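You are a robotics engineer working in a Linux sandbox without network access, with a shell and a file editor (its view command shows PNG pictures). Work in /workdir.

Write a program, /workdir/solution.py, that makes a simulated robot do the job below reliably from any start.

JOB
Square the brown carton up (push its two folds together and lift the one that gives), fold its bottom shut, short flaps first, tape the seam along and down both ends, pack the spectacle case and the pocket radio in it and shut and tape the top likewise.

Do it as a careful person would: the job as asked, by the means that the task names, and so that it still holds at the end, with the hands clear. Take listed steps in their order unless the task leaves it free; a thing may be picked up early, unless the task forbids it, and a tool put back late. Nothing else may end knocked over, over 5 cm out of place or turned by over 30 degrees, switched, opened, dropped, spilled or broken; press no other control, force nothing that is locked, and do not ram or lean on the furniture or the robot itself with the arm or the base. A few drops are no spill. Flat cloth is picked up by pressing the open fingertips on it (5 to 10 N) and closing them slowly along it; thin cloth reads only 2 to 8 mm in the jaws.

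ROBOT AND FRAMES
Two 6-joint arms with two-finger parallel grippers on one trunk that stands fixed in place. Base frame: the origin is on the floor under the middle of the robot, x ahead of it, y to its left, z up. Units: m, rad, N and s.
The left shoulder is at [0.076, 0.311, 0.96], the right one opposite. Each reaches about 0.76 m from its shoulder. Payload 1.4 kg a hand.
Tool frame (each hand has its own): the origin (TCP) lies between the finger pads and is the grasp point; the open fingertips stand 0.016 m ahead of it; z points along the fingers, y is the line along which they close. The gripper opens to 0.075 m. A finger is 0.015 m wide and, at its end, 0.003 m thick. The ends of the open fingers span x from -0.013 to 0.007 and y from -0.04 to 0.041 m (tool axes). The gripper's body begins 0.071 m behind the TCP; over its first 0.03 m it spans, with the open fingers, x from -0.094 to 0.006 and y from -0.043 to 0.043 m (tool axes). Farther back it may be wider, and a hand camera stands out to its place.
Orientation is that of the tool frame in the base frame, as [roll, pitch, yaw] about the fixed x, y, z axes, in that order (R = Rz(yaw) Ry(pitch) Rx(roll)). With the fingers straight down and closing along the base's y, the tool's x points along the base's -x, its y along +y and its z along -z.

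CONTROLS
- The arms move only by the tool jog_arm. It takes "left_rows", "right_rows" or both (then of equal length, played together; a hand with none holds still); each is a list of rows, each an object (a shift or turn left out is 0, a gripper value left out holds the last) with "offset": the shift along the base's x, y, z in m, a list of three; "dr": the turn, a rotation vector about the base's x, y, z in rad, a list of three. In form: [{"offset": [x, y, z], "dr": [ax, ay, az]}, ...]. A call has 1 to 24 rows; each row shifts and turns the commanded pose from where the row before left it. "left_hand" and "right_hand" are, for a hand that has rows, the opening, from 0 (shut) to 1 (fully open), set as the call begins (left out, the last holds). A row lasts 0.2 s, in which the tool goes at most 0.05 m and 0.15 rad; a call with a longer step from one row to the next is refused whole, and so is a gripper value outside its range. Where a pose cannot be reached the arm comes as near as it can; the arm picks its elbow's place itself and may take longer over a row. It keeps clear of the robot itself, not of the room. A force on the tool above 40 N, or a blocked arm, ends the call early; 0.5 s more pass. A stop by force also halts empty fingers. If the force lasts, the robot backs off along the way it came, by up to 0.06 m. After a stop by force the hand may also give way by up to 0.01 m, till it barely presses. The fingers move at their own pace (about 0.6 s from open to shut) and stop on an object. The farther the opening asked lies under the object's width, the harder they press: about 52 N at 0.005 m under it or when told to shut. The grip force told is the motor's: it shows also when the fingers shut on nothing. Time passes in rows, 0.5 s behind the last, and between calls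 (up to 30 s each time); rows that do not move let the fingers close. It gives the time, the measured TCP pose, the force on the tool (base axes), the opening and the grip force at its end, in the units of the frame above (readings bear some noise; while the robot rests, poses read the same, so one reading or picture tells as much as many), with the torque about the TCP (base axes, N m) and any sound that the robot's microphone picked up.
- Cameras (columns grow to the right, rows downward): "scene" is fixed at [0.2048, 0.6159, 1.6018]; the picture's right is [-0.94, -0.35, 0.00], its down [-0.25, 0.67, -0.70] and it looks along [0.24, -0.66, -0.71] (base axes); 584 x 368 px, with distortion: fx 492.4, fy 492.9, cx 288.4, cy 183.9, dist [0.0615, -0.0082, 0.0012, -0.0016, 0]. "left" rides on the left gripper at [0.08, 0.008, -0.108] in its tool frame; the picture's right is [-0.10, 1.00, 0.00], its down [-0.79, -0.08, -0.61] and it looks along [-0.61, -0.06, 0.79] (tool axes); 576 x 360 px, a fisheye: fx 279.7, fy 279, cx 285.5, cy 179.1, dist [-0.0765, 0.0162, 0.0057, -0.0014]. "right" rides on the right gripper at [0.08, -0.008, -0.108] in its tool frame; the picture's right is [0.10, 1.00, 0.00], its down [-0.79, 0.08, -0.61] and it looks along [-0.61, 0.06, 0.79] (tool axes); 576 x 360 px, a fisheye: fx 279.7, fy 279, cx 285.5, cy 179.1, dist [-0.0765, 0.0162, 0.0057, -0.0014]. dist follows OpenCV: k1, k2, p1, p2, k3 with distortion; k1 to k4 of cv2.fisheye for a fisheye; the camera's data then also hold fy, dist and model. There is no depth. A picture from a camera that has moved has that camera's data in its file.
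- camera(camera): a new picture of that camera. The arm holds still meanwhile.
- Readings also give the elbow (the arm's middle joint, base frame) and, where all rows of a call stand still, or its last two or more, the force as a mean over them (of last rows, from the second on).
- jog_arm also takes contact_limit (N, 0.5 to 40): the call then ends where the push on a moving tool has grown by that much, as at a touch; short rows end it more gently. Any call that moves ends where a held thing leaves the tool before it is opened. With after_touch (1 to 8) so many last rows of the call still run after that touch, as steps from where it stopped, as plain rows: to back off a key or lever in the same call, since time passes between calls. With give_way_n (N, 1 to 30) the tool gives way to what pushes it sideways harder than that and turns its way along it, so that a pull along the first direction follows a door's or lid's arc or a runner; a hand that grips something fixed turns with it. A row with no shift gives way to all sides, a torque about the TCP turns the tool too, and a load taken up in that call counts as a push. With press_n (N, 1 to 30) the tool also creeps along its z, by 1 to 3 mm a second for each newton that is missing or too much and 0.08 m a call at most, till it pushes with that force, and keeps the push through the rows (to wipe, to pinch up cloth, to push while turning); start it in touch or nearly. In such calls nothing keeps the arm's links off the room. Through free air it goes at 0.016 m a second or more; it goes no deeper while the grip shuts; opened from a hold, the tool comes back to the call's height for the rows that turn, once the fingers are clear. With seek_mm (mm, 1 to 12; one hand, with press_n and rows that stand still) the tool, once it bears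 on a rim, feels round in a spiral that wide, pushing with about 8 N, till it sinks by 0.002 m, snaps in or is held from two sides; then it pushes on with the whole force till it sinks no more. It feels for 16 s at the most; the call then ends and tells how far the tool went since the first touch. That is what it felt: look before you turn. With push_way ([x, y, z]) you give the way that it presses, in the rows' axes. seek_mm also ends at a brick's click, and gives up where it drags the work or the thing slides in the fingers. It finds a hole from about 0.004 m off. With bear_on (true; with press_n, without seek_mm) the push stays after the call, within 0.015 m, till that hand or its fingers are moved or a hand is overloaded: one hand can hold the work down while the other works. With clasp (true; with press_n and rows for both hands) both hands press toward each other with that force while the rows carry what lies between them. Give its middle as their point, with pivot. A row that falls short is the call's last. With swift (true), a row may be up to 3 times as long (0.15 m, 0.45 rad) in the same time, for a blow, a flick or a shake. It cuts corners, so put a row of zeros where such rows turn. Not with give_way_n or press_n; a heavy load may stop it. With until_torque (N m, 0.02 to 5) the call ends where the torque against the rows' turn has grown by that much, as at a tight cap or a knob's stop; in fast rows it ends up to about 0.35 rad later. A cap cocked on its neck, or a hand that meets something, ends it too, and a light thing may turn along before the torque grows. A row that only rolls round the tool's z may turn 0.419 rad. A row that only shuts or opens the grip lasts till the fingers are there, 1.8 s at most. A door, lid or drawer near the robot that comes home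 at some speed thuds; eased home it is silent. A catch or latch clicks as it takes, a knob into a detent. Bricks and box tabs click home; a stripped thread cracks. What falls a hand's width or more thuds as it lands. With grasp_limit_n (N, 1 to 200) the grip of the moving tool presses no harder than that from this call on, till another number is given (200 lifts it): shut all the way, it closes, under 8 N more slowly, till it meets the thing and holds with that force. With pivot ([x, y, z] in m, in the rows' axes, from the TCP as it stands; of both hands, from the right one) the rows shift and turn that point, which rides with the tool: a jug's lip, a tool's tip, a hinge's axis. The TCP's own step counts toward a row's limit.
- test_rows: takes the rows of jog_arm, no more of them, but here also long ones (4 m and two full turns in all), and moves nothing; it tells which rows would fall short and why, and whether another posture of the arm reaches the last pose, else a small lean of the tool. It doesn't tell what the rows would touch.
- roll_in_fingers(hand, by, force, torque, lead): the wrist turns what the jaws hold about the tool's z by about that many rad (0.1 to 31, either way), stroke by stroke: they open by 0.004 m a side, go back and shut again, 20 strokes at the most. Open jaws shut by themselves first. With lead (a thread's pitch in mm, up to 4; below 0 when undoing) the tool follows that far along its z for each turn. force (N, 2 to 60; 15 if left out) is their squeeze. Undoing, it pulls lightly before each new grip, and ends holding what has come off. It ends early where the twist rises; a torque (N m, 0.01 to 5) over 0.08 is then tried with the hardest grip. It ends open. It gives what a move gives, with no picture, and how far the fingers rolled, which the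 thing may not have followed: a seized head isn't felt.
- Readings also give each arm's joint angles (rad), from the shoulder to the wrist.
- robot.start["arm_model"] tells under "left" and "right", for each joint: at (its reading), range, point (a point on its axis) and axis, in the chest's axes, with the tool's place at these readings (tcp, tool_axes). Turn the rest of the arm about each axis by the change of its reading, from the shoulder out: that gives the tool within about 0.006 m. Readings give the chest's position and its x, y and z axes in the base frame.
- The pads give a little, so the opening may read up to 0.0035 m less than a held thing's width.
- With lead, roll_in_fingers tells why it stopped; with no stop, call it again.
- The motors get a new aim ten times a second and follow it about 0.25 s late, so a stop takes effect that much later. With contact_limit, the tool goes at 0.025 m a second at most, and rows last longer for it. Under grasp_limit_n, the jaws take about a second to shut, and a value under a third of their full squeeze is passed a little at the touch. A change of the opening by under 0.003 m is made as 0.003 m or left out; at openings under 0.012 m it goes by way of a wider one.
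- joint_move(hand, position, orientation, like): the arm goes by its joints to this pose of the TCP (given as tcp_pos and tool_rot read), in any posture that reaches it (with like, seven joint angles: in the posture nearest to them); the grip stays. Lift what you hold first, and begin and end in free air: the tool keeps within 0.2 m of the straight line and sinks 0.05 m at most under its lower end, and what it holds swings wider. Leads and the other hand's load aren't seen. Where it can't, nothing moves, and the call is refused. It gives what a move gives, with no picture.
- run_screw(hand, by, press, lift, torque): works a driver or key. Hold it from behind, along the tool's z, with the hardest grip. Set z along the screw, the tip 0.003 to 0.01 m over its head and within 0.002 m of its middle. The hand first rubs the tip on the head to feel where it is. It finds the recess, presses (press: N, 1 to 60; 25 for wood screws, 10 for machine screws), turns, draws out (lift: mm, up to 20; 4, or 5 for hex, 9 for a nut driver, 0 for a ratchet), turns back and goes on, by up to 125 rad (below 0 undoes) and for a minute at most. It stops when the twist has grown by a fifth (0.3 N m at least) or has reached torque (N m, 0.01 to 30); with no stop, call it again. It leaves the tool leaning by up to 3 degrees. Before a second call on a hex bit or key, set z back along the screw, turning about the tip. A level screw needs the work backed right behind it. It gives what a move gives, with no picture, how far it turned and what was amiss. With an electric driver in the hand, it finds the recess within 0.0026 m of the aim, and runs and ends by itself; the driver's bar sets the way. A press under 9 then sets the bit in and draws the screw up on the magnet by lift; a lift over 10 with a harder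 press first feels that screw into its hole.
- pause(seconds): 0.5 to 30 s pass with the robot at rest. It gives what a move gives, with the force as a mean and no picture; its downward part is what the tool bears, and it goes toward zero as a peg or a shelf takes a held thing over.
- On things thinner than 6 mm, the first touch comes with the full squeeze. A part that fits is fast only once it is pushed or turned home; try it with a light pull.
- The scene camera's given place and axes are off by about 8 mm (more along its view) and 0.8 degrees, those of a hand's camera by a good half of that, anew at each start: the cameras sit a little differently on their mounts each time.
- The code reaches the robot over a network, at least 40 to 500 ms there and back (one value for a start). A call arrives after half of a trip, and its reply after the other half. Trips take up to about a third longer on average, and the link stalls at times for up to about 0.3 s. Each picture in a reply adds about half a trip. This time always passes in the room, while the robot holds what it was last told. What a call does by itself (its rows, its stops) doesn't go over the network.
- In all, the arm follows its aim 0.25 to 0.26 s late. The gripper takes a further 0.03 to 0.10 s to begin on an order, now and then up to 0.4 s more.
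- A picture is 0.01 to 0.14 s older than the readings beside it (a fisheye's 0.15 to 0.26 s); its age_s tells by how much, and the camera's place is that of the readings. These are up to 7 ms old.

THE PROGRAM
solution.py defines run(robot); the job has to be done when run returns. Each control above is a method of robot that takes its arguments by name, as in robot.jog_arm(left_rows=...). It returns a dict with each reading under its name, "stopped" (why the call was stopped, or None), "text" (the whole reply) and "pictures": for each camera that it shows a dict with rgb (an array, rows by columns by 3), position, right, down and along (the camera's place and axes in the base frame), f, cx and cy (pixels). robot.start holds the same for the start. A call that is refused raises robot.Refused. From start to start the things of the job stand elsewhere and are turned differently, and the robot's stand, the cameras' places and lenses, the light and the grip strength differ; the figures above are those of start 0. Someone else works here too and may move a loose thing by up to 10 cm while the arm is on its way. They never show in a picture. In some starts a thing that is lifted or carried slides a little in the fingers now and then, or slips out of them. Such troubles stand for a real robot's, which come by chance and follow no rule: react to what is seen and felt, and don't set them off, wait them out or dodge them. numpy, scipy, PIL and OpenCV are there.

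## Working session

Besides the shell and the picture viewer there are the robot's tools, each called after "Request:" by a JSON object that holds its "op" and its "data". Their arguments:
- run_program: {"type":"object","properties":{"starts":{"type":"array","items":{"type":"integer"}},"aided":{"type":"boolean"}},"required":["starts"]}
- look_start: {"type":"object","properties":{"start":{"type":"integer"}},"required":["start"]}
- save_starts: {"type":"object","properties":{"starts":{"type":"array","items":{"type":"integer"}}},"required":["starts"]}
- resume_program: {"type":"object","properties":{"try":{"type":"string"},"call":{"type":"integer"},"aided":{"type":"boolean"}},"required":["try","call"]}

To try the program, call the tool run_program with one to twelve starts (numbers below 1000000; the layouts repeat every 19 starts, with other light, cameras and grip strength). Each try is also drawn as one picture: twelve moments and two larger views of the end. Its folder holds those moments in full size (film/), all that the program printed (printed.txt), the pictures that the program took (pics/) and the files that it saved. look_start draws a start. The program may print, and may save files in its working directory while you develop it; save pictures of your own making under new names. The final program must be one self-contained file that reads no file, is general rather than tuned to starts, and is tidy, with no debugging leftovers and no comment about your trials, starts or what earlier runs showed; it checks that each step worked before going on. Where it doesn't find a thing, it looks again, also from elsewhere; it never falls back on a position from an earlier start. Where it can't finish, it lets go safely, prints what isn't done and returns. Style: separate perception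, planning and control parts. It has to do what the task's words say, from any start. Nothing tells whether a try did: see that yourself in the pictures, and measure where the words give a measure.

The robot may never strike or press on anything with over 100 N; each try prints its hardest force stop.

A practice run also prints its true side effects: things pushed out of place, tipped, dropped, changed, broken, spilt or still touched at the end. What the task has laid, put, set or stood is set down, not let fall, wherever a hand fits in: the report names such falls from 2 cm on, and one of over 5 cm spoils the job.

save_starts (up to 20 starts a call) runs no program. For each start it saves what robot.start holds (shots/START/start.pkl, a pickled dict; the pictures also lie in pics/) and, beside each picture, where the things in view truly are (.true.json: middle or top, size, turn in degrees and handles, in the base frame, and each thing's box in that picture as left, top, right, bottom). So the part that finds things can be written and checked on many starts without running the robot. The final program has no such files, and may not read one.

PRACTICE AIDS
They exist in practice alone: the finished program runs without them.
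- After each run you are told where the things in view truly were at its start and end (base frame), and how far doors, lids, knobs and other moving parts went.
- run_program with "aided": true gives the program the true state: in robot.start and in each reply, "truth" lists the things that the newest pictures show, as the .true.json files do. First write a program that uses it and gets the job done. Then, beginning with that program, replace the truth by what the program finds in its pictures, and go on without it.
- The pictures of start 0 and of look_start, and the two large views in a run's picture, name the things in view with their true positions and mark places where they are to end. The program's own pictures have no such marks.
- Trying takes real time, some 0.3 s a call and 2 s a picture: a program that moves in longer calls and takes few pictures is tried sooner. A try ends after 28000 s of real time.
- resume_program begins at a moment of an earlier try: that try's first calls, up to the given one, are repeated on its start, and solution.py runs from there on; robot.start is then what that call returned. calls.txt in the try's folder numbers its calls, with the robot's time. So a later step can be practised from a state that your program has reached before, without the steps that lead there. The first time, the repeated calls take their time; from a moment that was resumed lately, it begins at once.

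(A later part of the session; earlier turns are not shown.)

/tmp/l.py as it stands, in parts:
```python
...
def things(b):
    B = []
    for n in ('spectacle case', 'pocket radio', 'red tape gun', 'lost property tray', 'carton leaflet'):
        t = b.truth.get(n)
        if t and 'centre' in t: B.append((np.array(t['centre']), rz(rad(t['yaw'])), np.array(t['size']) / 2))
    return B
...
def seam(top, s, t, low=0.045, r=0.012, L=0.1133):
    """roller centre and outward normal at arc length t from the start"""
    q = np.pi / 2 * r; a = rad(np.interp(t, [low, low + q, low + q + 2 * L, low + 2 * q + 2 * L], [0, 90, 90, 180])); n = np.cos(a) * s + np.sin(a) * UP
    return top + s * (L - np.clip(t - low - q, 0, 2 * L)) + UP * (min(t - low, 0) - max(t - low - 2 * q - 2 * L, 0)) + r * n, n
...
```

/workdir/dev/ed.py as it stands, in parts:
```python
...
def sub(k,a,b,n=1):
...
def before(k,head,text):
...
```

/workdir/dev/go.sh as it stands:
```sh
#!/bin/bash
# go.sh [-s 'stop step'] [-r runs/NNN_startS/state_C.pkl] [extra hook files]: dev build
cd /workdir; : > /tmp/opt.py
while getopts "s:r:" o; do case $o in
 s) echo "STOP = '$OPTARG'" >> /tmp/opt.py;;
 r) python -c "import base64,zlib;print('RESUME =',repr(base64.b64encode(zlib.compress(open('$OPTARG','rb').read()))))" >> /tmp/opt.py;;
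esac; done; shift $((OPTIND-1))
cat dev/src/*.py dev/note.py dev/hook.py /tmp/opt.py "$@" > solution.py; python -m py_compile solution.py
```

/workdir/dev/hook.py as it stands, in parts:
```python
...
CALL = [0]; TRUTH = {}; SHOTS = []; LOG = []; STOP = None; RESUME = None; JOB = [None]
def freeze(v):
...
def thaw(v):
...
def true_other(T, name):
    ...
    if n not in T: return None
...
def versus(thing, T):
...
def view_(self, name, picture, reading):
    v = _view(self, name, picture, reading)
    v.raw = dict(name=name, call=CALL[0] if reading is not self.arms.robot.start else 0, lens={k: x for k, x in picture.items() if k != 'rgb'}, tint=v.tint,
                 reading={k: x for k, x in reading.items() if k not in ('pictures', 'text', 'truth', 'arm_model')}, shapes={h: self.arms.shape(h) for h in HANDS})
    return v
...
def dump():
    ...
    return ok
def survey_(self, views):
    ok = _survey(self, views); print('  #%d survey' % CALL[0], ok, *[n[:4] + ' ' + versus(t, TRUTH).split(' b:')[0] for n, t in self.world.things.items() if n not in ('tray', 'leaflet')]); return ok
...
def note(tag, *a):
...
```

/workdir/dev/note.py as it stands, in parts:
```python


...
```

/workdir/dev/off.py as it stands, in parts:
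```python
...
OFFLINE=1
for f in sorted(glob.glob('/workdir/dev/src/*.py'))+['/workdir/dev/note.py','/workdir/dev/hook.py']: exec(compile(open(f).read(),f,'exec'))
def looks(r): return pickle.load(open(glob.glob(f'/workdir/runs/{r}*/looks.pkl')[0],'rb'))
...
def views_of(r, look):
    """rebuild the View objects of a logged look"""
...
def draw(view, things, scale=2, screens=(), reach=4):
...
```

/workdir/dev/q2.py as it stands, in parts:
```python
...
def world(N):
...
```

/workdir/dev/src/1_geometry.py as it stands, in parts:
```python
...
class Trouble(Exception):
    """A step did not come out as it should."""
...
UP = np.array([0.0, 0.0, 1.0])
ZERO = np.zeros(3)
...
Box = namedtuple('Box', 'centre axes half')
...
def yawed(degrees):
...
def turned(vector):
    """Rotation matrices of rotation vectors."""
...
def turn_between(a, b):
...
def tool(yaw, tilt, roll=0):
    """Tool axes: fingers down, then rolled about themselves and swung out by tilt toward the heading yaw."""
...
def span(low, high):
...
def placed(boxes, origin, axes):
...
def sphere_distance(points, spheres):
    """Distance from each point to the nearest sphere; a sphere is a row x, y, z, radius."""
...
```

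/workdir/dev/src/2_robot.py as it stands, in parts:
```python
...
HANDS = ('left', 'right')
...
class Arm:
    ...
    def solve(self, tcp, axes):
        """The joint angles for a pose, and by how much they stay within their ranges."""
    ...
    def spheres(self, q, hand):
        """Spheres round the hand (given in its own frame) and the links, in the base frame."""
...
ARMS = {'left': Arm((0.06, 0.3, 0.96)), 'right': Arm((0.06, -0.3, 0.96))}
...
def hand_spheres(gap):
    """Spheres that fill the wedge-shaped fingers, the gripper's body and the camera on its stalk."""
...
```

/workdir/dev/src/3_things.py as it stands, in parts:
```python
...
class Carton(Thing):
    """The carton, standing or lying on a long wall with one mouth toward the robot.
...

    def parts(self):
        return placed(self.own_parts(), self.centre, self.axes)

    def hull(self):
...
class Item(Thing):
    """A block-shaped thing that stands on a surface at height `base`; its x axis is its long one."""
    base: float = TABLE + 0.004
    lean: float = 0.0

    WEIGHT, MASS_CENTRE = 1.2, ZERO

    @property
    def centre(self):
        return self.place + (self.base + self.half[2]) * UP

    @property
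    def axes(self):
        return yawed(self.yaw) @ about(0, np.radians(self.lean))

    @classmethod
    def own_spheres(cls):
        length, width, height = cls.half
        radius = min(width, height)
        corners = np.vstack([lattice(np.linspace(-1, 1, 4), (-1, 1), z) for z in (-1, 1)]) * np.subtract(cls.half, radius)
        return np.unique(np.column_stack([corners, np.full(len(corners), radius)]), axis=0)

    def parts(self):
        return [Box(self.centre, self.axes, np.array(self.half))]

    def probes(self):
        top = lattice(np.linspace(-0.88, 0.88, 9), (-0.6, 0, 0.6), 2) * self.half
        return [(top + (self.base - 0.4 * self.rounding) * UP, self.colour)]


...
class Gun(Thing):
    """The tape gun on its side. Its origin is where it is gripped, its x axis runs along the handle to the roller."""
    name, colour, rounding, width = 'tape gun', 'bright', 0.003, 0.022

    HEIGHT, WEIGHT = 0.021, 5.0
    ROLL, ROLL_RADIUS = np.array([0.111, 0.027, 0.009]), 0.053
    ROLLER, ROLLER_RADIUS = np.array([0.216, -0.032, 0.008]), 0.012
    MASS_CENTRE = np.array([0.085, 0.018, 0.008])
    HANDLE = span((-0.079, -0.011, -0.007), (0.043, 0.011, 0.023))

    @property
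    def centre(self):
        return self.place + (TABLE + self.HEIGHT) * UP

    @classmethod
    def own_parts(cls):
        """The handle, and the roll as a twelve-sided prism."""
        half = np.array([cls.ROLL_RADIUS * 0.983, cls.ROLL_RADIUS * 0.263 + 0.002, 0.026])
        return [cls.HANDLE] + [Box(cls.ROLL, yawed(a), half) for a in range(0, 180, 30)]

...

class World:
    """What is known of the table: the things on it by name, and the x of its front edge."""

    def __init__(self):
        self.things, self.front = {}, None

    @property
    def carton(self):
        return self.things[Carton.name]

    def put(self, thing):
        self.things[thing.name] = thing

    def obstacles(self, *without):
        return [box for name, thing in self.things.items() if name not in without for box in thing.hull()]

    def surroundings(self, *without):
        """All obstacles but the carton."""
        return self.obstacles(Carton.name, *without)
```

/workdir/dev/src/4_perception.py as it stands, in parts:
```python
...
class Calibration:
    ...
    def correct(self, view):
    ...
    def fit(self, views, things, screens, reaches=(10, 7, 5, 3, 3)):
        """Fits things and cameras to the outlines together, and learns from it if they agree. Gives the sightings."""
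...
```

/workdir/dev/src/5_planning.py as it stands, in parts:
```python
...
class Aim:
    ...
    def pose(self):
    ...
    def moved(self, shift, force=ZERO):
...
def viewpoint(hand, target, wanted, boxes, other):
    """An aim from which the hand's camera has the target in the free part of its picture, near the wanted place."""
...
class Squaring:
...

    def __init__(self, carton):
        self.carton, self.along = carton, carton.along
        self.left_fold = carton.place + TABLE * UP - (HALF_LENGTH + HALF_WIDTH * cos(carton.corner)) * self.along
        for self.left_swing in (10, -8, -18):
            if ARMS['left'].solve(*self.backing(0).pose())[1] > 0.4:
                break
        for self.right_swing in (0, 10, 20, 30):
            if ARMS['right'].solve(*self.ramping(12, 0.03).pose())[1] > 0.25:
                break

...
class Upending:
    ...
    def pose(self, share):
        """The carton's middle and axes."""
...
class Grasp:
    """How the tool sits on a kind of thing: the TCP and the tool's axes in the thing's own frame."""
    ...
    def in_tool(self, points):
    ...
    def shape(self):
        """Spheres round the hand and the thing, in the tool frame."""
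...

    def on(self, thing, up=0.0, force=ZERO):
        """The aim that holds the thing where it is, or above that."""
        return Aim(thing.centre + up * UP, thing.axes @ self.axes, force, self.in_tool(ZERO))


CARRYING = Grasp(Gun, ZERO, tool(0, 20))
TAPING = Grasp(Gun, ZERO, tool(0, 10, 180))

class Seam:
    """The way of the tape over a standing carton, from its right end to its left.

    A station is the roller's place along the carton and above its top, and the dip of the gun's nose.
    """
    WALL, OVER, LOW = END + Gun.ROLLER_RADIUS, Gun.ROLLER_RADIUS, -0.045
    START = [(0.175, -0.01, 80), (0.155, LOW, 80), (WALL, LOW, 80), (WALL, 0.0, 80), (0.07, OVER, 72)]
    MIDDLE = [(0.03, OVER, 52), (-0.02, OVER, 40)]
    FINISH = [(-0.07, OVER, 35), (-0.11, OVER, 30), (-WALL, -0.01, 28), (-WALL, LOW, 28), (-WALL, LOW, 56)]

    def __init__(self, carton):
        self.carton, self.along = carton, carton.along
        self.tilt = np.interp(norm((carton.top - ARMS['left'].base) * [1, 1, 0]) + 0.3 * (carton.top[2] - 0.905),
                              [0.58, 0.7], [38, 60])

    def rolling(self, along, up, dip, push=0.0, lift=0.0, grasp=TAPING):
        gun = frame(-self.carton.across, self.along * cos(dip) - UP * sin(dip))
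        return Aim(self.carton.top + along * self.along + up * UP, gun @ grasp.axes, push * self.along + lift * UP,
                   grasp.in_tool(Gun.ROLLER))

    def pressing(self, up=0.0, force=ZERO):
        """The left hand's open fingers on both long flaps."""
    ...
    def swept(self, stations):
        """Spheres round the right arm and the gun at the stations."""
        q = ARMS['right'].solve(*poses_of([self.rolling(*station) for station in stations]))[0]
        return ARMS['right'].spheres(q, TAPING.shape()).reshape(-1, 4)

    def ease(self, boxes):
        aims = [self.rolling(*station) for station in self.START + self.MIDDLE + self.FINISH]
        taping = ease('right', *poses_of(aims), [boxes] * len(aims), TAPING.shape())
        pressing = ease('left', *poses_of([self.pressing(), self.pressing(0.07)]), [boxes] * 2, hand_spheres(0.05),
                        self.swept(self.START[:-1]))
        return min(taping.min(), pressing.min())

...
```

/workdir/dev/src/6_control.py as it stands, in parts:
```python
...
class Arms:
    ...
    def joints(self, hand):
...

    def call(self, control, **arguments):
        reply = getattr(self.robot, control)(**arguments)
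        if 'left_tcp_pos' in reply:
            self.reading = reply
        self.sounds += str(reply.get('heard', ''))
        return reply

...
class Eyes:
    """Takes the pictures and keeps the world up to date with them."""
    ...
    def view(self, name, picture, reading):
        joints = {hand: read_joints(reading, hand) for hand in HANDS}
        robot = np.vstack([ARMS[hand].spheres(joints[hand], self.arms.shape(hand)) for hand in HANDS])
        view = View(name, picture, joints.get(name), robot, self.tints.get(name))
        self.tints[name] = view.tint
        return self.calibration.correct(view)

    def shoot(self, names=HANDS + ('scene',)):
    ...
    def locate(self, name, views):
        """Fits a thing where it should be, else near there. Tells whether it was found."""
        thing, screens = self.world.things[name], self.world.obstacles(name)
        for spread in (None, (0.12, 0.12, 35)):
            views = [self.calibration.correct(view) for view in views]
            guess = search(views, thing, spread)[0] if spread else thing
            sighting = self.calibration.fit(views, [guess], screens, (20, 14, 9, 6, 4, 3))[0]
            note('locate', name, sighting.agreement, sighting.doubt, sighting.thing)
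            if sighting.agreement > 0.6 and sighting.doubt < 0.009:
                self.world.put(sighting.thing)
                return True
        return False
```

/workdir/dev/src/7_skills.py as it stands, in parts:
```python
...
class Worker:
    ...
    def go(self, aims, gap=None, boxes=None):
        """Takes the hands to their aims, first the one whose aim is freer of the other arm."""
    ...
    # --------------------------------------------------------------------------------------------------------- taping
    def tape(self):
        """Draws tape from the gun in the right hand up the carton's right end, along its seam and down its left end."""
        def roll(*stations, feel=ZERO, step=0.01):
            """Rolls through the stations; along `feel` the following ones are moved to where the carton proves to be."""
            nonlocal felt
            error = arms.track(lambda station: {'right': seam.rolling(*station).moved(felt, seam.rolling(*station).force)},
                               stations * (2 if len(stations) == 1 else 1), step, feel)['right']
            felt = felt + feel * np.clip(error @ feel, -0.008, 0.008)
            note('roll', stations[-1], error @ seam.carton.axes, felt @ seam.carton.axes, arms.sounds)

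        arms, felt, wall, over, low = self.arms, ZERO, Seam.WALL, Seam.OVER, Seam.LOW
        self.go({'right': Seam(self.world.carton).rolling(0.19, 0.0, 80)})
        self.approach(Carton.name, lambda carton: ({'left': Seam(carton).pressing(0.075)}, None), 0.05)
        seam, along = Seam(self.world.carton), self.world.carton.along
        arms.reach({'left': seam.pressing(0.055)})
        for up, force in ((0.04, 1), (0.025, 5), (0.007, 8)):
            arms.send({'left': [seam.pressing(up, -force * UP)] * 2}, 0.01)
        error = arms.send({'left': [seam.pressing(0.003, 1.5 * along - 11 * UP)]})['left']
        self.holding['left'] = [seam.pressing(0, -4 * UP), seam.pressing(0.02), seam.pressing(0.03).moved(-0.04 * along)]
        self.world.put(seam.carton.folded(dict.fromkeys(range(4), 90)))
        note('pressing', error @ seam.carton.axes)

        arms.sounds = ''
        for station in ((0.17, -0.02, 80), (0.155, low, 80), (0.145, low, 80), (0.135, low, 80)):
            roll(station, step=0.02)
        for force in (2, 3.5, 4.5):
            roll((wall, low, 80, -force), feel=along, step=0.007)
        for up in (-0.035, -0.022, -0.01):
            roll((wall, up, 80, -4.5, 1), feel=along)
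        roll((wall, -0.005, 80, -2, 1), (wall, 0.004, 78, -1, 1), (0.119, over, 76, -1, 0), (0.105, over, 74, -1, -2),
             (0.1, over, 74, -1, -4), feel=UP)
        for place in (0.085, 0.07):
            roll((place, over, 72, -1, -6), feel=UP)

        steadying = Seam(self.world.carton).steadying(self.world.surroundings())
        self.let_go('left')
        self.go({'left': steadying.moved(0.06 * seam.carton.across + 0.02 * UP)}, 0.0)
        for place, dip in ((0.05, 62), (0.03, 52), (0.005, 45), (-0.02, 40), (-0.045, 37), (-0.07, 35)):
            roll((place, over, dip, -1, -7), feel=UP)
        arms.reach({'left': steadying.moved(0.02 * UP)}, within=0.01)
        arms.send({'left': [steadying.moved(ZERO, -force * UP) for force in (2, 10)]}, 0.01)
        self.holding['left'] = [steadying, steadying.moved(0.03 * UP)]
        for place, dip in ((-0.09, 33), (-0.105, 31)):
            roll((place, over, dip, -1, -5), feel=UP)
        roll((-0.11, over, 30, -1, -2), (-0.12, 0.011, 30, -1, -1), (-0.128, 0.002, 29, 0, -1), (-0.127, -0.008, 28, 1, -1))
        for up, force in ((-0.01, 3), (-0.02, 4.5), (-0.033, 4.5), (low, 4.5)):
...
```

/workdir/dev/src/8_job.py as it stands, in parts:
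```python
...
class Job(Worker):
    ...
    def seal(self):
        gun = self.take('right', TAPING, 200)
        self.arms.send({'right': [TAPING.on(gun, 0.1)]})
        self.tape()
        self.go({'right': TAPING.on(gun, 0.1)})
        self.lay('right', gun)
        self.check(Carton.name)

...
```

View /tmp/m.png

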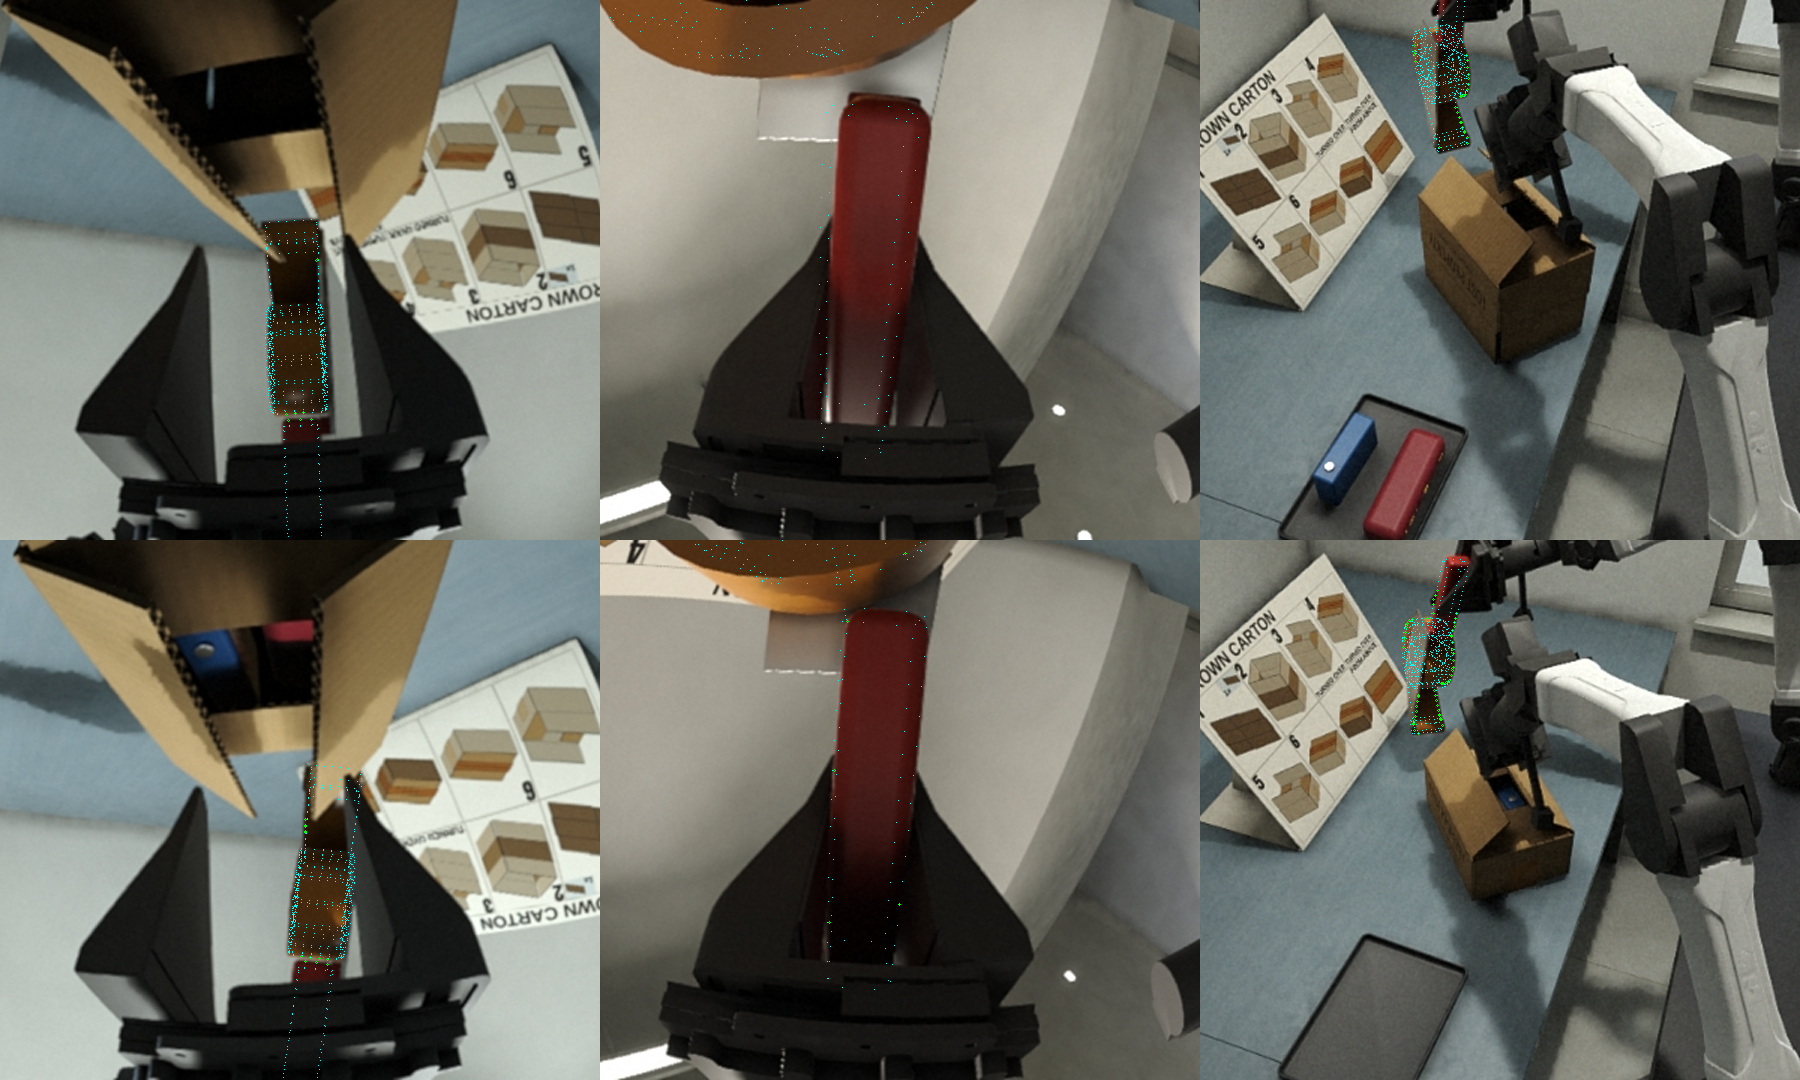

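```bash
cd /workdir; cat > /tmp/t.py <<'E'
exec(open('/workdir/dev/off.py').read())
for shut in (False,True):
  for (x,y,yaw) in ((.46,-.138,-49),(.44,-.14,-47),(.42,-.12,-55),(.48,-.2,-55)):
    C=Carton(x,y,yaw,lying=False,shut=shut,flaps=(90,)*4); S=Seam(C); print(shut,x,y,yaw,'tilt %.0f'%S.tilt)
    for gx,beta in ((0,10),(0.028,10),(0.028,20)):
        G=Grasp(Gun,np.array([gx,0,0]),tool(0,beta,180))
        m=[ARMS['right'].solve(*S.rolling(*st,grasp=G).pose())[1] for st in S.START+S.MIDDLE+S.FINISH]
        out=[]
        for at,dip,hold in ((.07,72,0),(.07,80,0),(.08,80,0),(.07,80,.02)):
            q,mm=ARMS['right'].solve(*S.rolling(at,S.OVER,dip,grasp=G).pose()); R=ARMS['right'].spheres(q,hand_spheres(.022)); RG=ARMS['right'].spheres(q,G.shape())[len(R)-5:-5]
            Ls=ARMS['left'].spheres(ARMS['left'].solve(*S.pressing(0.02).moved(-hold*S.along).pose())[0],hand_spheres(.05))
            d=sphere_distance(Ls[:,:3],R)-Ls[:,3]; out.append('%d/%d/%.2f'%(1000*d.min(),1000*(sphere_distance(Ls[:,:3],RG)-Ls[:,3]).min(),mm))
        print('  ',gx,beta,np.round(m,2)[[0,1,2,4,6,8,10,11]],*out,np.argmin(d),len(d))
E
python /tmp/t.py
```

```text
False 0.46 -0.138 -49 tilt 40
   0 10 [0.7  0.73 0.78 1.03 0.69 0.69 0.63 0.72] 40/42/1.03 68/58/0.91 77/67/0.88 86/77/0.91 37 42
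   0.028 10 [0.69 0.72 0.77 0.97 0.61 0.7  0.54 0.63] 36/42/0.97 66/58/0.89 75/67/0.87 84/77/0.89 37 42
   0.028 20 [0.79 0.82 0.88 1.13 0.77 0.58 0.53 0.8 ] 31/42/1.13 64/58/0.99 73/67/0.97 82/77/0.99 37 42
False 0.44 -0.14 -47 tilt 38
   0 10 [0.65 0.68 0.74 0.99 0.63 0.65 0.6  0.65] 31/39/0.99 60/54/0.86 69/64/0.84 78/73/0.86 37 42
   0.028 10 [0.64 0.68 0.73 0.92 0.55 0.63 0.52 0.56] 27/39/0.92 58/54/0.85 67/64/0.83 76/73/0.85 37 42
   0.028 20 [0.76 0.79 0.84 1.09 0.7  0.55 0.49 0.74] 23/39/1.09 56/54/0.95 65/64/0.93 74/73/0.95 37 42
False 0.42 -0.12 -55 tilt 38
   0 10 [0.83 0.88 0.87 0.93 0.78 0.5  0.47 0.73] 35/38/0.93 62/54/1.00 71/63/1.01 80/72/1.00 37 42
   0.028 10 [0.82 0.86 0.8  0.84 0.69 0.55 0.51 0.75] 30/38/0.84 60/54/0.89 69/63/0.91 78/72/0.89 37 42
   0.028 20 [0.92 0.96 0.97 1.02 0.71 0.41 0.36 0.7 ] 26/38/1.02 57/54/1.09 66/63/1.10 75/72/1.09 37 42
False 0.48 -0.2 -55 tilt 51
   0 10 [0.65 0.68 0.74 0.97 0.65 0.72 0.6  0.67] 75/61/0.97 105/78/0.85 110/87/0.83 116/97/0.85 16 42
   0.028 10 [0.65 0.68 0.73 0.95 0.58 0.64 0.51 0.58] 64/61/0.95 85/78/0.84 92/87/0.82 99/97/0.84 16 42
   0.028 20 [0.76 0.78 0.83 1.07 0.73 0.61 0.56 0.76] 69/61/1.07 91/78/0.94 97/87/0.92 104/97/0.94 16 42
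True 0.46 -0.138 -49 tilt 38
   0 10 [0.7  0.73 0.78 0.8  0.49 0.58 0.32 0.54] 32/38/0.80 60/54/0.90 69/63/0.88 78/72/0.90 37 42
   0.028 10 [0.69 0.72 0.77 0.74 0.44 0.48 0.21 0.47] 28/38/0.74 58/54/0.84 67/63/0.86 76/72/0.84 37 42
   0.028 20 [0.79 0.82 0.88 0.89 0.57 0.58 0.53 0.62] 24/38/0.89 56/54/0.99 64/63/0.97 74/72/0.99 37 42
True 0.44 -0.14 -47 tilt 38
   0 10 [0.65 0.68 0.74 0.75 0.42 0.56 0.28 0.46] 30/38/0.75 59/54/0.85 68/63/0.84 77/72/0.85 37 42
   0.028 10 [0.64 0.68 0.73 0.69 0.36 0.46 0.17 0.39] 26/38/0.69 57/54/0.78 66/63/0.81 75/72/0.78 37 42
   0.028 20 [0.76 0.79 0.84 0.83 0.5  0.55 0.49 0.55] 22/38/0.83 55/54/0.94 64/63/0.93 73/72/0.94 37 42
True 0.42 -0.12 -55 tilt 38
   0 10 [0.83 0.73 0.66 0.67 0.59 0.5  0.47 0.68] 35/38/0.67 62/54/0.73 71/63/0.74 80/72/0.73 37 42
   0.028 10 [0.81 0.69 0.62 0.59 0.52 0.55 0.38 0.6 ] 30/38/0.59 60/54/0.65 69/63/0.67 78/72/0.65 37 42
   0.028 20 [0.92 0.82 0.75 0.75 0.67 0.41 0.36 0.7 ] 26/38/0.75 57/54/0.82 66/63/0.83 75/72/0.82 37 42
True 0.48 -0.2 -55 tilt 47
   0 10 [0.65 0.68 0.74 0.82 0.45 0.55 0.27 0.48] 63/54/0.82 92/70/0.85 101/80/0.83 111/89/0.85 37 42
   0.028 10 [0.65 0.68 0.73 0.76 0.4  0.46 0.16 0.42] 58/54/0.76 80/70/0.84 86/80/0.82 93/89/0.84 16 42
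   0.028 20 [0.76 0.78 0.83 0.91 0.53 0.61 0.5  0.57] 56/54/0.91 86/70/0.94 92/80/0.92 99/89/0.94 16 42
```

```bash
cd /workdir; cat > /tmp/t.py <<'E'
exec(open('/workdir/dev/off.py').read())
import copy
old=Gun.own_parts
def new(cls): return old()+[Box(np.array([0.182,0.007,0.008]),yawed(-62),np.array([0.051,0.0012,0.024]))]
rows=[]
for r in ('057','058','059','067','068'):
  try: LL=looks(r)
  except Exception as e: print(r,'none'); continue
  for L in LL:
    if L['name']!='tape gun': continue
    V,cal=views_of(r,L); W=thaw(L['world']); G=W.things['tape gun']; print(r,L['call'],L['by'][:2],'prior',versus(G,L['truth']))
    for parts,rd in ((old,0.003),(old,0.001),(classmethod(new),0.001)):
        Gun.own_parts=parts; Gun.rounding=rd
        c=copy.deepcopy(cal); vs=[c.correct(v) for v in V]
        s=c.fit(vs,[G],W.obstacles('tape gun'),(20,14,9,6,4,3))[0]
        print('    %.2f %.1f'%(s.agreement,1000*s.doubt),versus(s.thing,L['truth']))
    o=true_other(L['truth'],'tape gun')
    if r in('059','068'): rows.append(np.hstack([draw(v,[s.thing,Gun(*o['c'][:2],o['yaw'])],1,W.obstacles('tape gun'))[:360,:576] for v in V]))
cv2.imwrite('/tmp/m.png',np.vstack(rows))
E
python /tmp/t.py
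```

```text
058 186 ['check', 'park_gun'] prior 
    0.73 7.3 
    0.69 7.3 
    0.63 7.3 
058 191 ['inspect', 'check'] prior ERR -5 -3 z0.764 y-1.1 t0 
    0.83 6.3 ERR -11 -6 z0.764 y-0.8 t0 
    0.82 6.3 ERR -10 -6 z0.764 y-0.7 t0 
    0.77 6.2 ERR -10 -6 z0.764 y-0.7 t0 
058 196 ['inspect', 'check'] prior ERR -5 -3 z0.764 y-1.1 t0 
    0.82 6.2 ERR -12 -4 z0.764 y-0.7 t0 
    0.84 6.2 ERR -12 -4 z0.764 y-0.8 t0 
    0.78 6.1 ERR -12 -4 z0.764 y-0.7 t0 
058 201 ['inspect', 'check'] prior ERR -5 -3 z0.764 y-1.1 t0 
    0.84 6.5 ERR -12 -4 z0.764 y-0.5 t0 
    0.86 6.5 ERR -11 -4 z0.764 y-0.5 t0 
    0.77 6.3 ERR -11 -5 z0.764 y-0.7 t0 
059 186 ['check', 'park_gun'] prior 
    0.67 7.4 
    0.74 7.4 
    0.71 7.5 Traceback (most recent call last):
  File "/tmp/t.py", line 18, in <module>
    if r in('059','068'): rows.append(np.hstack([draw(v,[s.thing,Gun(*o['c'][:2],o['yaw'])],1,W.obstacles('tape gun'))[:360,:576] for v in V]))
                                                                      ~^^^^^
TypeError: 'NoneType' object is not subscriptable
```

View /tmp/m.png

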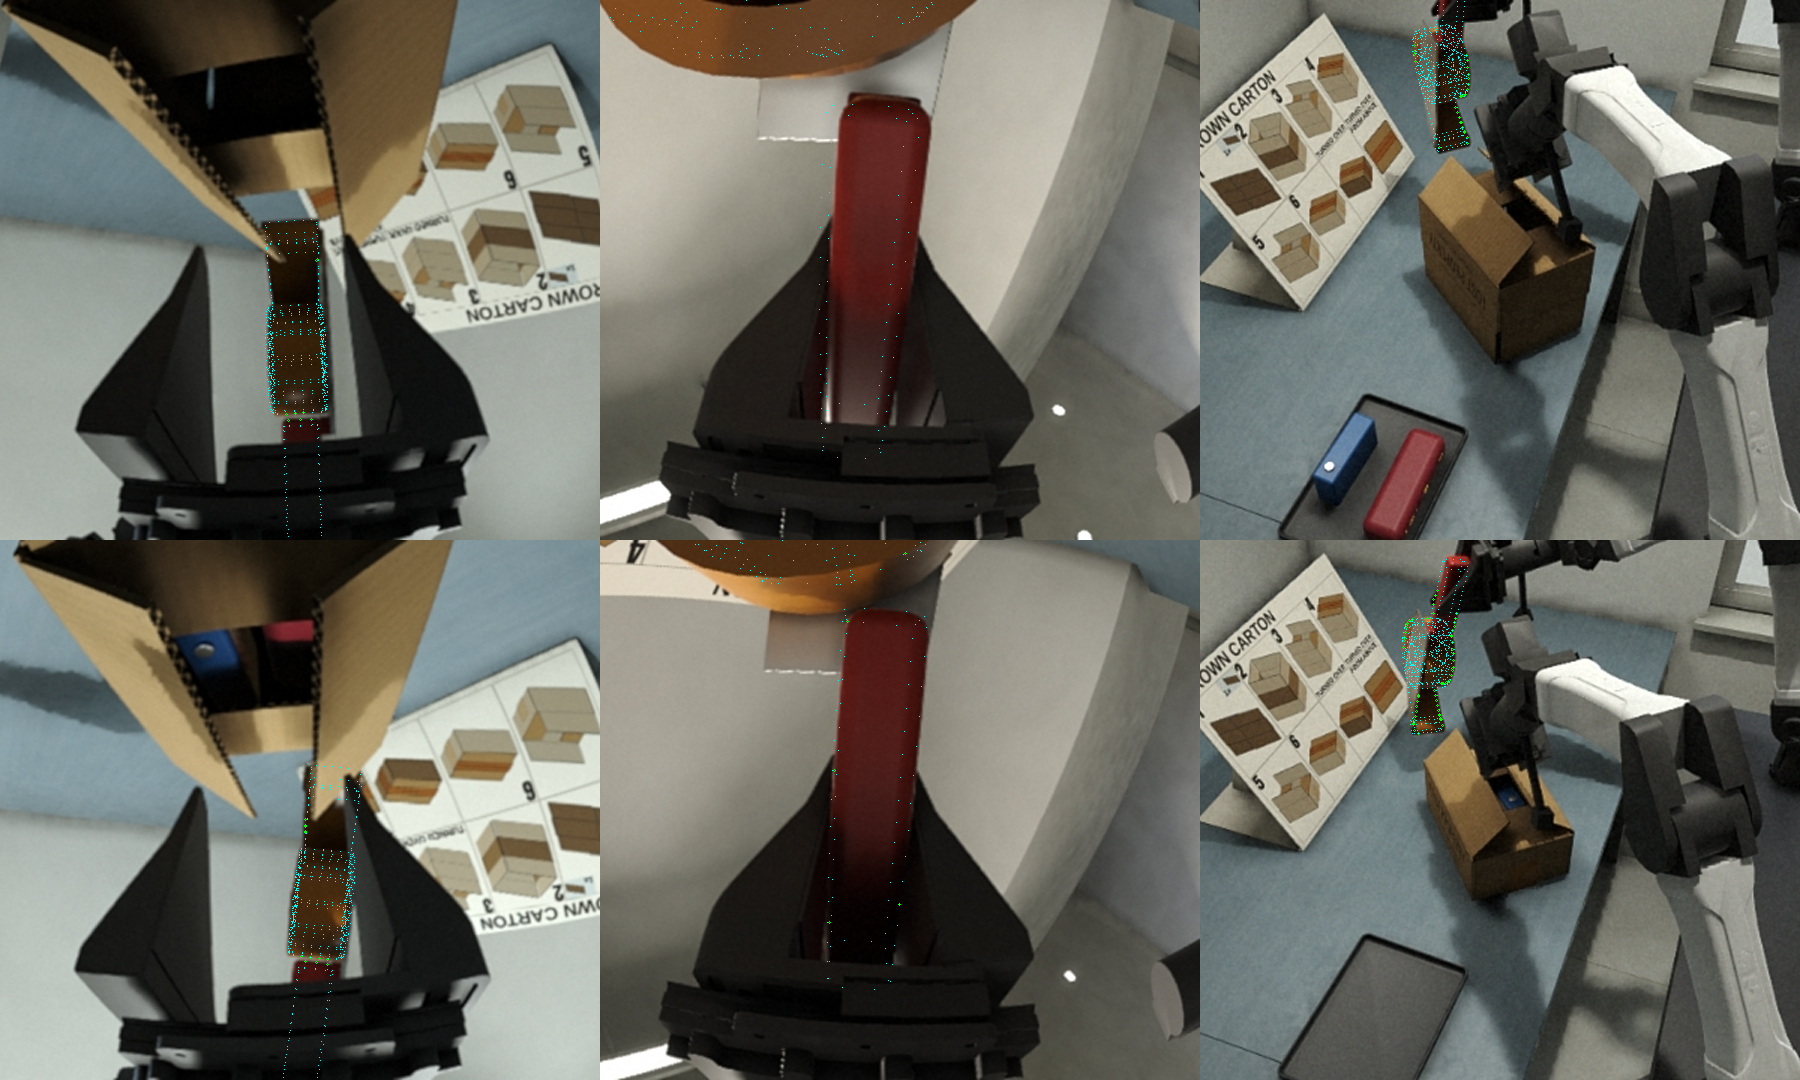

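```bash
cd /workdir; sed -i "s/if r in('059','068')/if o and r in('059','068') and L['by'][1]=='take'/; s/('057','058','059','067','068')/('059','068')/" /tmp/t.py; python /tmp/t.py
```

```text
059 186 ['check', 'park_gun'] prior 
    0.67 7.4 
    0.74 7.4 
    0.71 7.5 
059 191 ['approach', 'take'] prior ERR -9 -6 z0.764 y-1.5 t0 
    0.77 5.9 ERR -9 -8 z0.764 y-0.8 t0 
    0.81 5.9 ERR -8 -9 z0.764 y-0.7 t0 
    0.76 5.8 ERR -9 -10 z0.764 y-1.0 t0 
059 209 ['approach', 'take'] prior ERR -10 -2 z0.764 y-1.0 t0 
    0.81 5.7 ERR -14 -8 z0.764 y-1.4 t0 
    0.84 5.7 ERR -13 -9 z0.764 y-1.2 t0 
    0.66 5.7 ERR -5 -2 z0.764 y-0.6 t0 
068 565 ['approach', 'take'] prior ERR -24 -4 z0.764 y-1.4 t0 
    0.69 5.4 ERR -11 -12 z0.764 y-1.7 t0 
    0.66 5.4 ERR -11 -11 z0.764 y-1.5 t0 
    0.65 5.3 ERR -8 -10 z0.764 y-0.9 t0 
```

```bash
cd /workdir/dev; cat ed.py; cat > /tmp/e.py <<'E'
from ed import *
sub(3,"""    name, colour, rounding, width = 'tape gun', 'bright', 0.003, 0.022""","""    name, colour, rounding, width = 'tape gun', 'bright', 0.001, 0.022""")
sub(3,'''        """The handle, and the roll as a twelve-sided prism."""''','''        """The handle, the tape's run to the roller, and the roll as a twelve-sided prism."""''')
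sub(3,"""        return [cls.HANDLE] + [Box""","""        return [cls.HANDLE, cls.RUN] + [Box""")
sub(3,"""    HANDLE = span((-0.079, -0.011, -0.007), (0.043, 0.011, 0.023))
""","""    HANDLE = span((-0.079, -0.011, -0.007), (0.043, 0.011, 0.023))
    RUN = Box(np.array([0.184, 0.003, 0.008]), yawed(-62), np.array([0.054, 0.0012, 0.024]))
""")
sub(3,"""    def parts(self):
        return [Box(self.centre, self.axes, np.array(self.half))]
""","""    @classmethod
    def own_parts(cls):
        return [Box(ZERO, np.eye(3), np.array(cls.half))]

    def parts(self):
        return placed(self.own_parts(), self.centre, self.axes)
""")
before(3,'class World','''class Held:
    """A kind of thing between fingers that close along its y axis. It can slide there, and pivot about that axis."""
    leeway = (0.015, 0.004, 0.008, 1.5, 10.0, 1.5)

    def __init__(self, kind, centre, axes):
        self.kind, self.centre, self.axes = kind, centre, axes
        self.colour, self.rounding = kind.colour, kind.rounding

    def varied(self, by):
        return Held(self.kind, self.centre + self.axes @ by[:3], self.axes @ turned(np.radians(by[3:])))

    def parts(self):
        return placed(self.kind.own_parts(), self.centre, self.axes)


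''')
sub(5,'''    def on(self, thing, up=0.0, force=ZERO):''','''    def held(self, tcp, axes):
        """The thing in a hand with that pose."""
        return Held(self.kind, tcp + axes @ self.in_tool(ZERO), axes @ self.axes.T)

    def on(self, thing, up=0.0, force=ZERO):''')
sub(5,"TAPING = Grasp(Gun, ZERO, tool(0, 10, 180))","TAPING = Grasp(Gun, np.array([0.028, 0, 0.002]), tool(0, 14, 180))")
sub(5,"(WALL, 0.0, 80), (0.07, OVER, 72)]","(WALL, 0.0, 80), (0.07, OVER, 79)]")
sub(5,"""    def __init__(self, carton):
        self.carton, self.along = carton, carton.along
        self.tilt""","""    def __init__(self, carton, grasp=TAPING):
        self.carton, self.along, self.grasp = carton, carton.along, grasp
        self.tilt""")
sub(5,"push=0.0, lift=0.0, grasp=TAPING):","push=0.0, lift=0.0):")
sub(5,"""gun @ grasp.axes, push * self.along + lift * UP,
                   grasp.in_tool(Gun.ROLLER))""","""gun @ self.grasp.axes,
                   push * self.along + lift * UP, self.grasp.in_tool(Gun.ROLLER))""")
sub(5,"spheres(q, TAPING.shape())","spheres(q, self.grasp.shape())")
sub(5,"[boxes] * len(aims), TAPING.shape())","[boxes] * len(aims), self.grasp.shape())")
sub(6,"""    def call(self, control""","""    def held(self, hand):
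        return self.load[hand].held(*self.pose(hand))

    def call(self, control""")
sub(6,"ARMS[hand].spheres(joints[hand], self.arms.shape(hand))","ARMS[hand].spheres(joints[hand], hand_spheres(reading[hand + '_finger_gap']))")
sub(6,"""        thing, screens = self.world.things[name], self.world.obstacles(name)
""","""        thing, screens = self.world.things[name], self.world.obstacles(name)
        screens += [box for hand in HANDS if self.arms.load[hand] for box in self.arms.held(hand).parts()]
""")
open('src/6_control.py','a').write('''    def locate_load(self, hand, views):
        """Finds how a thing sits in the fingers. Tells whether it was seen."""
        reaches = (30, 20, 14, 9, 6, 4, 3)
        held, agreement, _ = self.calibration.fit(views, [self.arms.held(hand)], self.world.obstacles(), reaches)[0]
        tcp, axes = self.arms.pose(hand)
        note('load', agreement, (tcp - held.centre) @ held.axes - self.arms.load[hand].point, np.degrees(turn_between(held.axes.T @ axes, self.arms.load[hand].axes)))
        if agreement > 0.5:
            self.arms.load[hand] = Grasp(held.kind, (tcp - held.centre) @ held.axes, held.axes.T @ axes)
        return agreement > 0.5


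''')
s=open('src/6_control.py').read().replace("        return False\n\n\n    def locate_load","        return False\n\n    def locate_load"); open('src/6_control.py','w').write(s)
sub(7,"""        self.go({'right': Seam(self.world.carton).rolling(0.19, 0.0, 80)})
""","""        self.sight_gun()
""")
sub(7,"seam, along = Seam(self.world.carton), self.world.carton.along","seam, along = Seam(self.world.carton, arms.load['right']), self.world.carton.along")
sub(7,"for station in ((0.17, -0.02, 80), (0.155","for station in ((0.18, 0.03, 80), (0.17, -0.02, 80), (0.155")
sub(7,"""(wall, 0.004, 78, -1, 1), (0.119, over, 76, -1, 0), (0.105, over, 74, -1, -2),
             (0.1, over, 74, -1, -4), feel=UP)""","""(wall, 0.004, 80, -1, 1), (0.119, over, 80, -1, 0), (0.105, over, 80, -1, -2),
             (0.1, over, 80, -1, -4), feel=UP)""")
sub(7,"roll((place, over, 72, -1, -6), feel=UP)","roll((place, over, 79, -1, -6), feel=UP)")
sub(7,"steadying = Seam(self.world.carton).steadying","steadying = Seam(self.world.carton, seam.grasp).steadying")
sub(7,"((0.05, 62), (0.03, 52),","((0.06, 70), (0.045, 61), (0.03, 52),")
before(7,'    def tape','''    def sight_gun(self):
        """Holds the tape gun beyond the carton's right end and looks how it sits in the fingers."""
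        carton = self.world.carton
        self.go({'right': Seam(carton, self.arms.load['right']).rolling(0.19, 0.05, 80)})
        for back, aside, up in ((0.08, 0.0, 0.2), (0.05, -0.08, 0.16), (0.12, 0.05, 0.25)):
            eye = carton.top - back * carton.along + aside * carton.across + up * UP
            target = carton.top + 0.17 * carton.along + 0.1 * UP
            self.go({'left': viewpoint('left', target, eye, self.world.obstacles(), self.arms.spheres('right'))})
            if self.eyes.locate_load('right', self.eyes.shoot(('left', 'scene'))):
                return
        raise Trouble('the tape gun is not to be seen in the fingers')

''')
sub(8,"self.go({'right': TAPING.on(gun, 0.1)})\n        self.lay","self.go({'right': self.arms.load['right'].on(gun, 0.1)})\n        self.lay")
E
PYTHONPATH=. python /tmp/e.py; cd ..; tail -22 dev/src/6_control.py | head -12
python - <<'E'
s=open('/workdir/dev/hook.py').read()
s=s.replace("shapes={h: self.arms.shape(h) for h in HANDS}","shapes={h: hand_spheres(reading[h + '_finger_gap']) for h in HANDS}")
s=s.replace("def survey_(self","""_load = Eyes.locate_load
def load_(self, hand, views):
    LOG.append(dict(name='load', call=CALL[0], views=[v.raw for v in views], world=freeze(self.world), cal=freeze(self.calibration), truth=dict(TRUTH), hand=hand, load=freeze(self.arms.load[hand]), by=[sys._getframe(i).f_code.co_name for i in (1, 2, 3)])); dump()
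    return _load(self, hand, views)
Eyes.locate_load = load_
def survey_(self""")
open('/workdir/dev/hook.py','w').write(s)
E
dev/go.sh -r runs/068_start0/state_559.pkl
```

```text
import re,glob
def F(k): return glob.glob('/workdir/dev/src/%d_*.py'%k)[0]
def sub(k,a,b,n=1):
    f=F(k); s=open(f).read(); assert a in s,(f,a); open(f,'w').write(s.replace(a,b,n))
def put(k,head,text):
    """replace the def/class starting with head (incl. indentation) by text"""
    f=F(k); L=open(f).read().split('\n'); i=[n for n,l in enumerate(L) if l.startswith(head)]; assert len(i)==1,(head,i); i=i[0]
    ind=len(head)-len(head.lstrip()); j=i+1
    while j<len(L) and (not L[j].strip() or len(L[j])-len(L[j].lstrip())>ind): j+=1
    while not L[j-1].strip(): j-=1
    new=text.strip('\n').split('\n') if text.strip() else []
    if not new:
        while j<len(L) and not L[j].strip(): j+=1
    open(f,'w').write('\n'.join(L[:i]+new+L[j:]))
def before(k,head,text):
    f=F(k); s=open(f).read(); assert s.count('\n'+head)==1,(head,s.count('\n'+head))
    open(f,'w').write(s.replace('\n'+head,'\n'+text.strip('\n')+('\n\n' if head.startswith(' ') else '\n\n\n')+head))
        screens += [box for hand in HANDS if self.arms.load[hand] for box in self.arms.held(hand).parts()]
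        for spread in (None, (0.12, 0.12, 35)):
            views = [self.calibration.correct(view) for view in views]
            guess = search(views, thing, spread)[0] if spread else thing
            sighting = self.calibration.fit(views, [guess], screens, (20, 14, 9, 6, 4, 3))[0]
            note('locate', name, sighting.agreement, sighting.doubt, sighting.thing)
            if sighting.agreement > 0.6 and sighting.doubt < 0.009:
                self.world.put(sighting.thing)
                return True
        return False

    def locate_load(self, hand, views):
```

Request:
{"op": "resume_program", "data": {"try": "068_start0", "call": 559, "aided": true}}

```text
start 0: the program ran to its end; ended at 895 s after 97 calls; force stops 0; side effects: none; picture: runs/069_start0/film.png
truly, at the start (base frame, m): brown carton middle [0.52, -0.091, 0.737], turned -121.0 degrees; spectacle case middle [0.456, 0.22, 0.757], turned 0.0 degrees; brown carton inside top [0.486, -0.071, 0.813], turned -121.0 degrees; pocket radio middle [0.538, 0.217, 0.77], turned 86.0 degrees; brown carton right wall middle [0.425, -0.25, 0.739], turned to 2.0 degrees (shut 90.0, open 0.0); brown carton right bottom flap middle [0.357, -0.209, 0.739], turned to -0.0 degrees (shut 90.0, open 0.0); red tape gun middle [0.497, -0.593, 0.764], turned -3.0 degrees; brown carton back wall middle [0.443, -0.22, 0.746], turned to 178.0 degrees (shut 90.0, open 0.0); brown carton back bottom flap middle [0.371, -0.177, 0.746], turned to 0.0 degrees (shut 90.0, open 0.0); brown carton back top flap middle [0.515, -0.263, 0.746], turned to 0.0 degrees (shut 90.0, open 0.0); lost property tray middle [0.496, 0.218, 0.742], turned -2.0 degrees
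truly, at the end (base frame, m): brown carton middle [0.534, -0.083, 0.782], turned -43.0 degrees; brown carton inside top [0.482, -0.139, 0.743], turned -43.0 degrees; brown carton left top flap middle [0.428, -0.089, 0.824], turned to 90.0 degrees (shut 90.0, open 0.0); brown carton front top flap middle [0.508, -0.111, 0.828], turned to 90.1 degrees (shut 90.0, open 0.0); brown carton left wall middle [0.4, -0.063, 0.782], turned to 90.1 degrees (shut 90.0, open 0.0); red tape gun middle [0.5, -0.594, 0.764], turned -3.0 degrees; brown carton back top flap middle [0.455, -0.167, 0.828], turned to 90.2 degrees (shut 90.0, open 0.0); brown carton right top flap middle [0.536, -0.189, 0.824], turned to 89.9 degrees (shut 90.0, open 0.0); brown carton back wall middle [0.429, -0.195, 0.782], turned to 89.9 degrees (shut 90.0, open 0.0); brown carton back bottom flap middle [0.455, -0.167, 0.737], turned to 90.0 degrees (shut 90.0, open 0.0); brown carton right wall middle [0.563, -0.215, 0.782], turned to 90.1 degrees (shut 90.0, open 0.0); lost property tray middle [0.496, 0.218, 0.742], turned -2.0 degrees; carton leaflet middle [0.827, -0.213, 0.868], turned -90.0 degrees
truly, parts that move: brown carton right wall turns from 90 (shut) to 0 (open) degrees: 2 at the start, 2 to 90.1 on the way, 90.1 at the end; brown carton right bottom flap turns from 90 (shut) to 0 (open) degrees: -0 at the start, -0 to 89.8 on the way, 89.7 at the end; brown carton back wall turns from 90 (shut) to 0 (open) degrees: 178 at the start, 89.9 to 178 on the way, 89.9 at the end; brown carton back bottom flap turns from 90 (shut) to 0 (open) degrees: 0 at the start, 0 to 90.1 on the way, 90 at the end; brown carton back top flap turns from 90 (shut) to 0 (open) degrees: 0 at the start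, 0 to 90.3 on the way, 90.2 at the end; brown carton left top flap turns from 90 (shut) to 0 (open) degrees: 0.9 at the start, 0.9 to 149.2 on the way, 90 at the end; brown carton front top flap turns from 90 (shut) to 0 (open) degrees: -0.4 at the start, -0.4 to 90.1 on the way, 90.1 at the end; brown carton right top flap turns from 90 (shut) to 0 (open) degrees: 0.2 at the start, 0.2 to 107.3 on the way, 89.9 at the end
#559 taping the top
  #565 look ok 0.66/5.3 tape(0.427 -0.623 32.5) ERR -6 -7 z0.764 y-0.5 t0 
gap 0.0219
load 0.562 [-9 -1 2] (-0.351 -1.1 0.841)
  #582 look ok 0.95/4.5 C(0.461 -0.137 -49.5 up c90.2 [92, 89, 50, 44]) ERR -5 0 z0.782 y-0.3 t90 c=90 b:-/90/-/- t:90/87/47/51
pressing [-2 2 -1]
  #596 heard rip
  #598 heard rip
  #599 heard rip
  #600 heard rip
  #602 heard rip
  #606 heard rip
  #607 heard rip
  #608 heard rip
  #609 heard rip
  #610 heard rip
  #611 heard rip
  #614 heard rip
  #615 heard rip
  #618 heard rip
  #619 heard rip
  #620 heard rip
  #621 heard snap, rip
  #623 heard snap
  #638 look ok 0.75/4.5 C(0.475 -0.141 -43.6 up c90.2 [90, 90, 87, 90]) ERR -7 -2 z0.782 y-0.6 t90 c=90 b:-/90/-/90 t:90/90/90/90
#638 putting the tape gun back
  #644 look ok 0.83/5.4 tape(0.428 -0.631 32.8) ERR -7 -9 z0.764 y-0.2 t0 
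gap 0.0219
end #656 t=894 cpu=3
```

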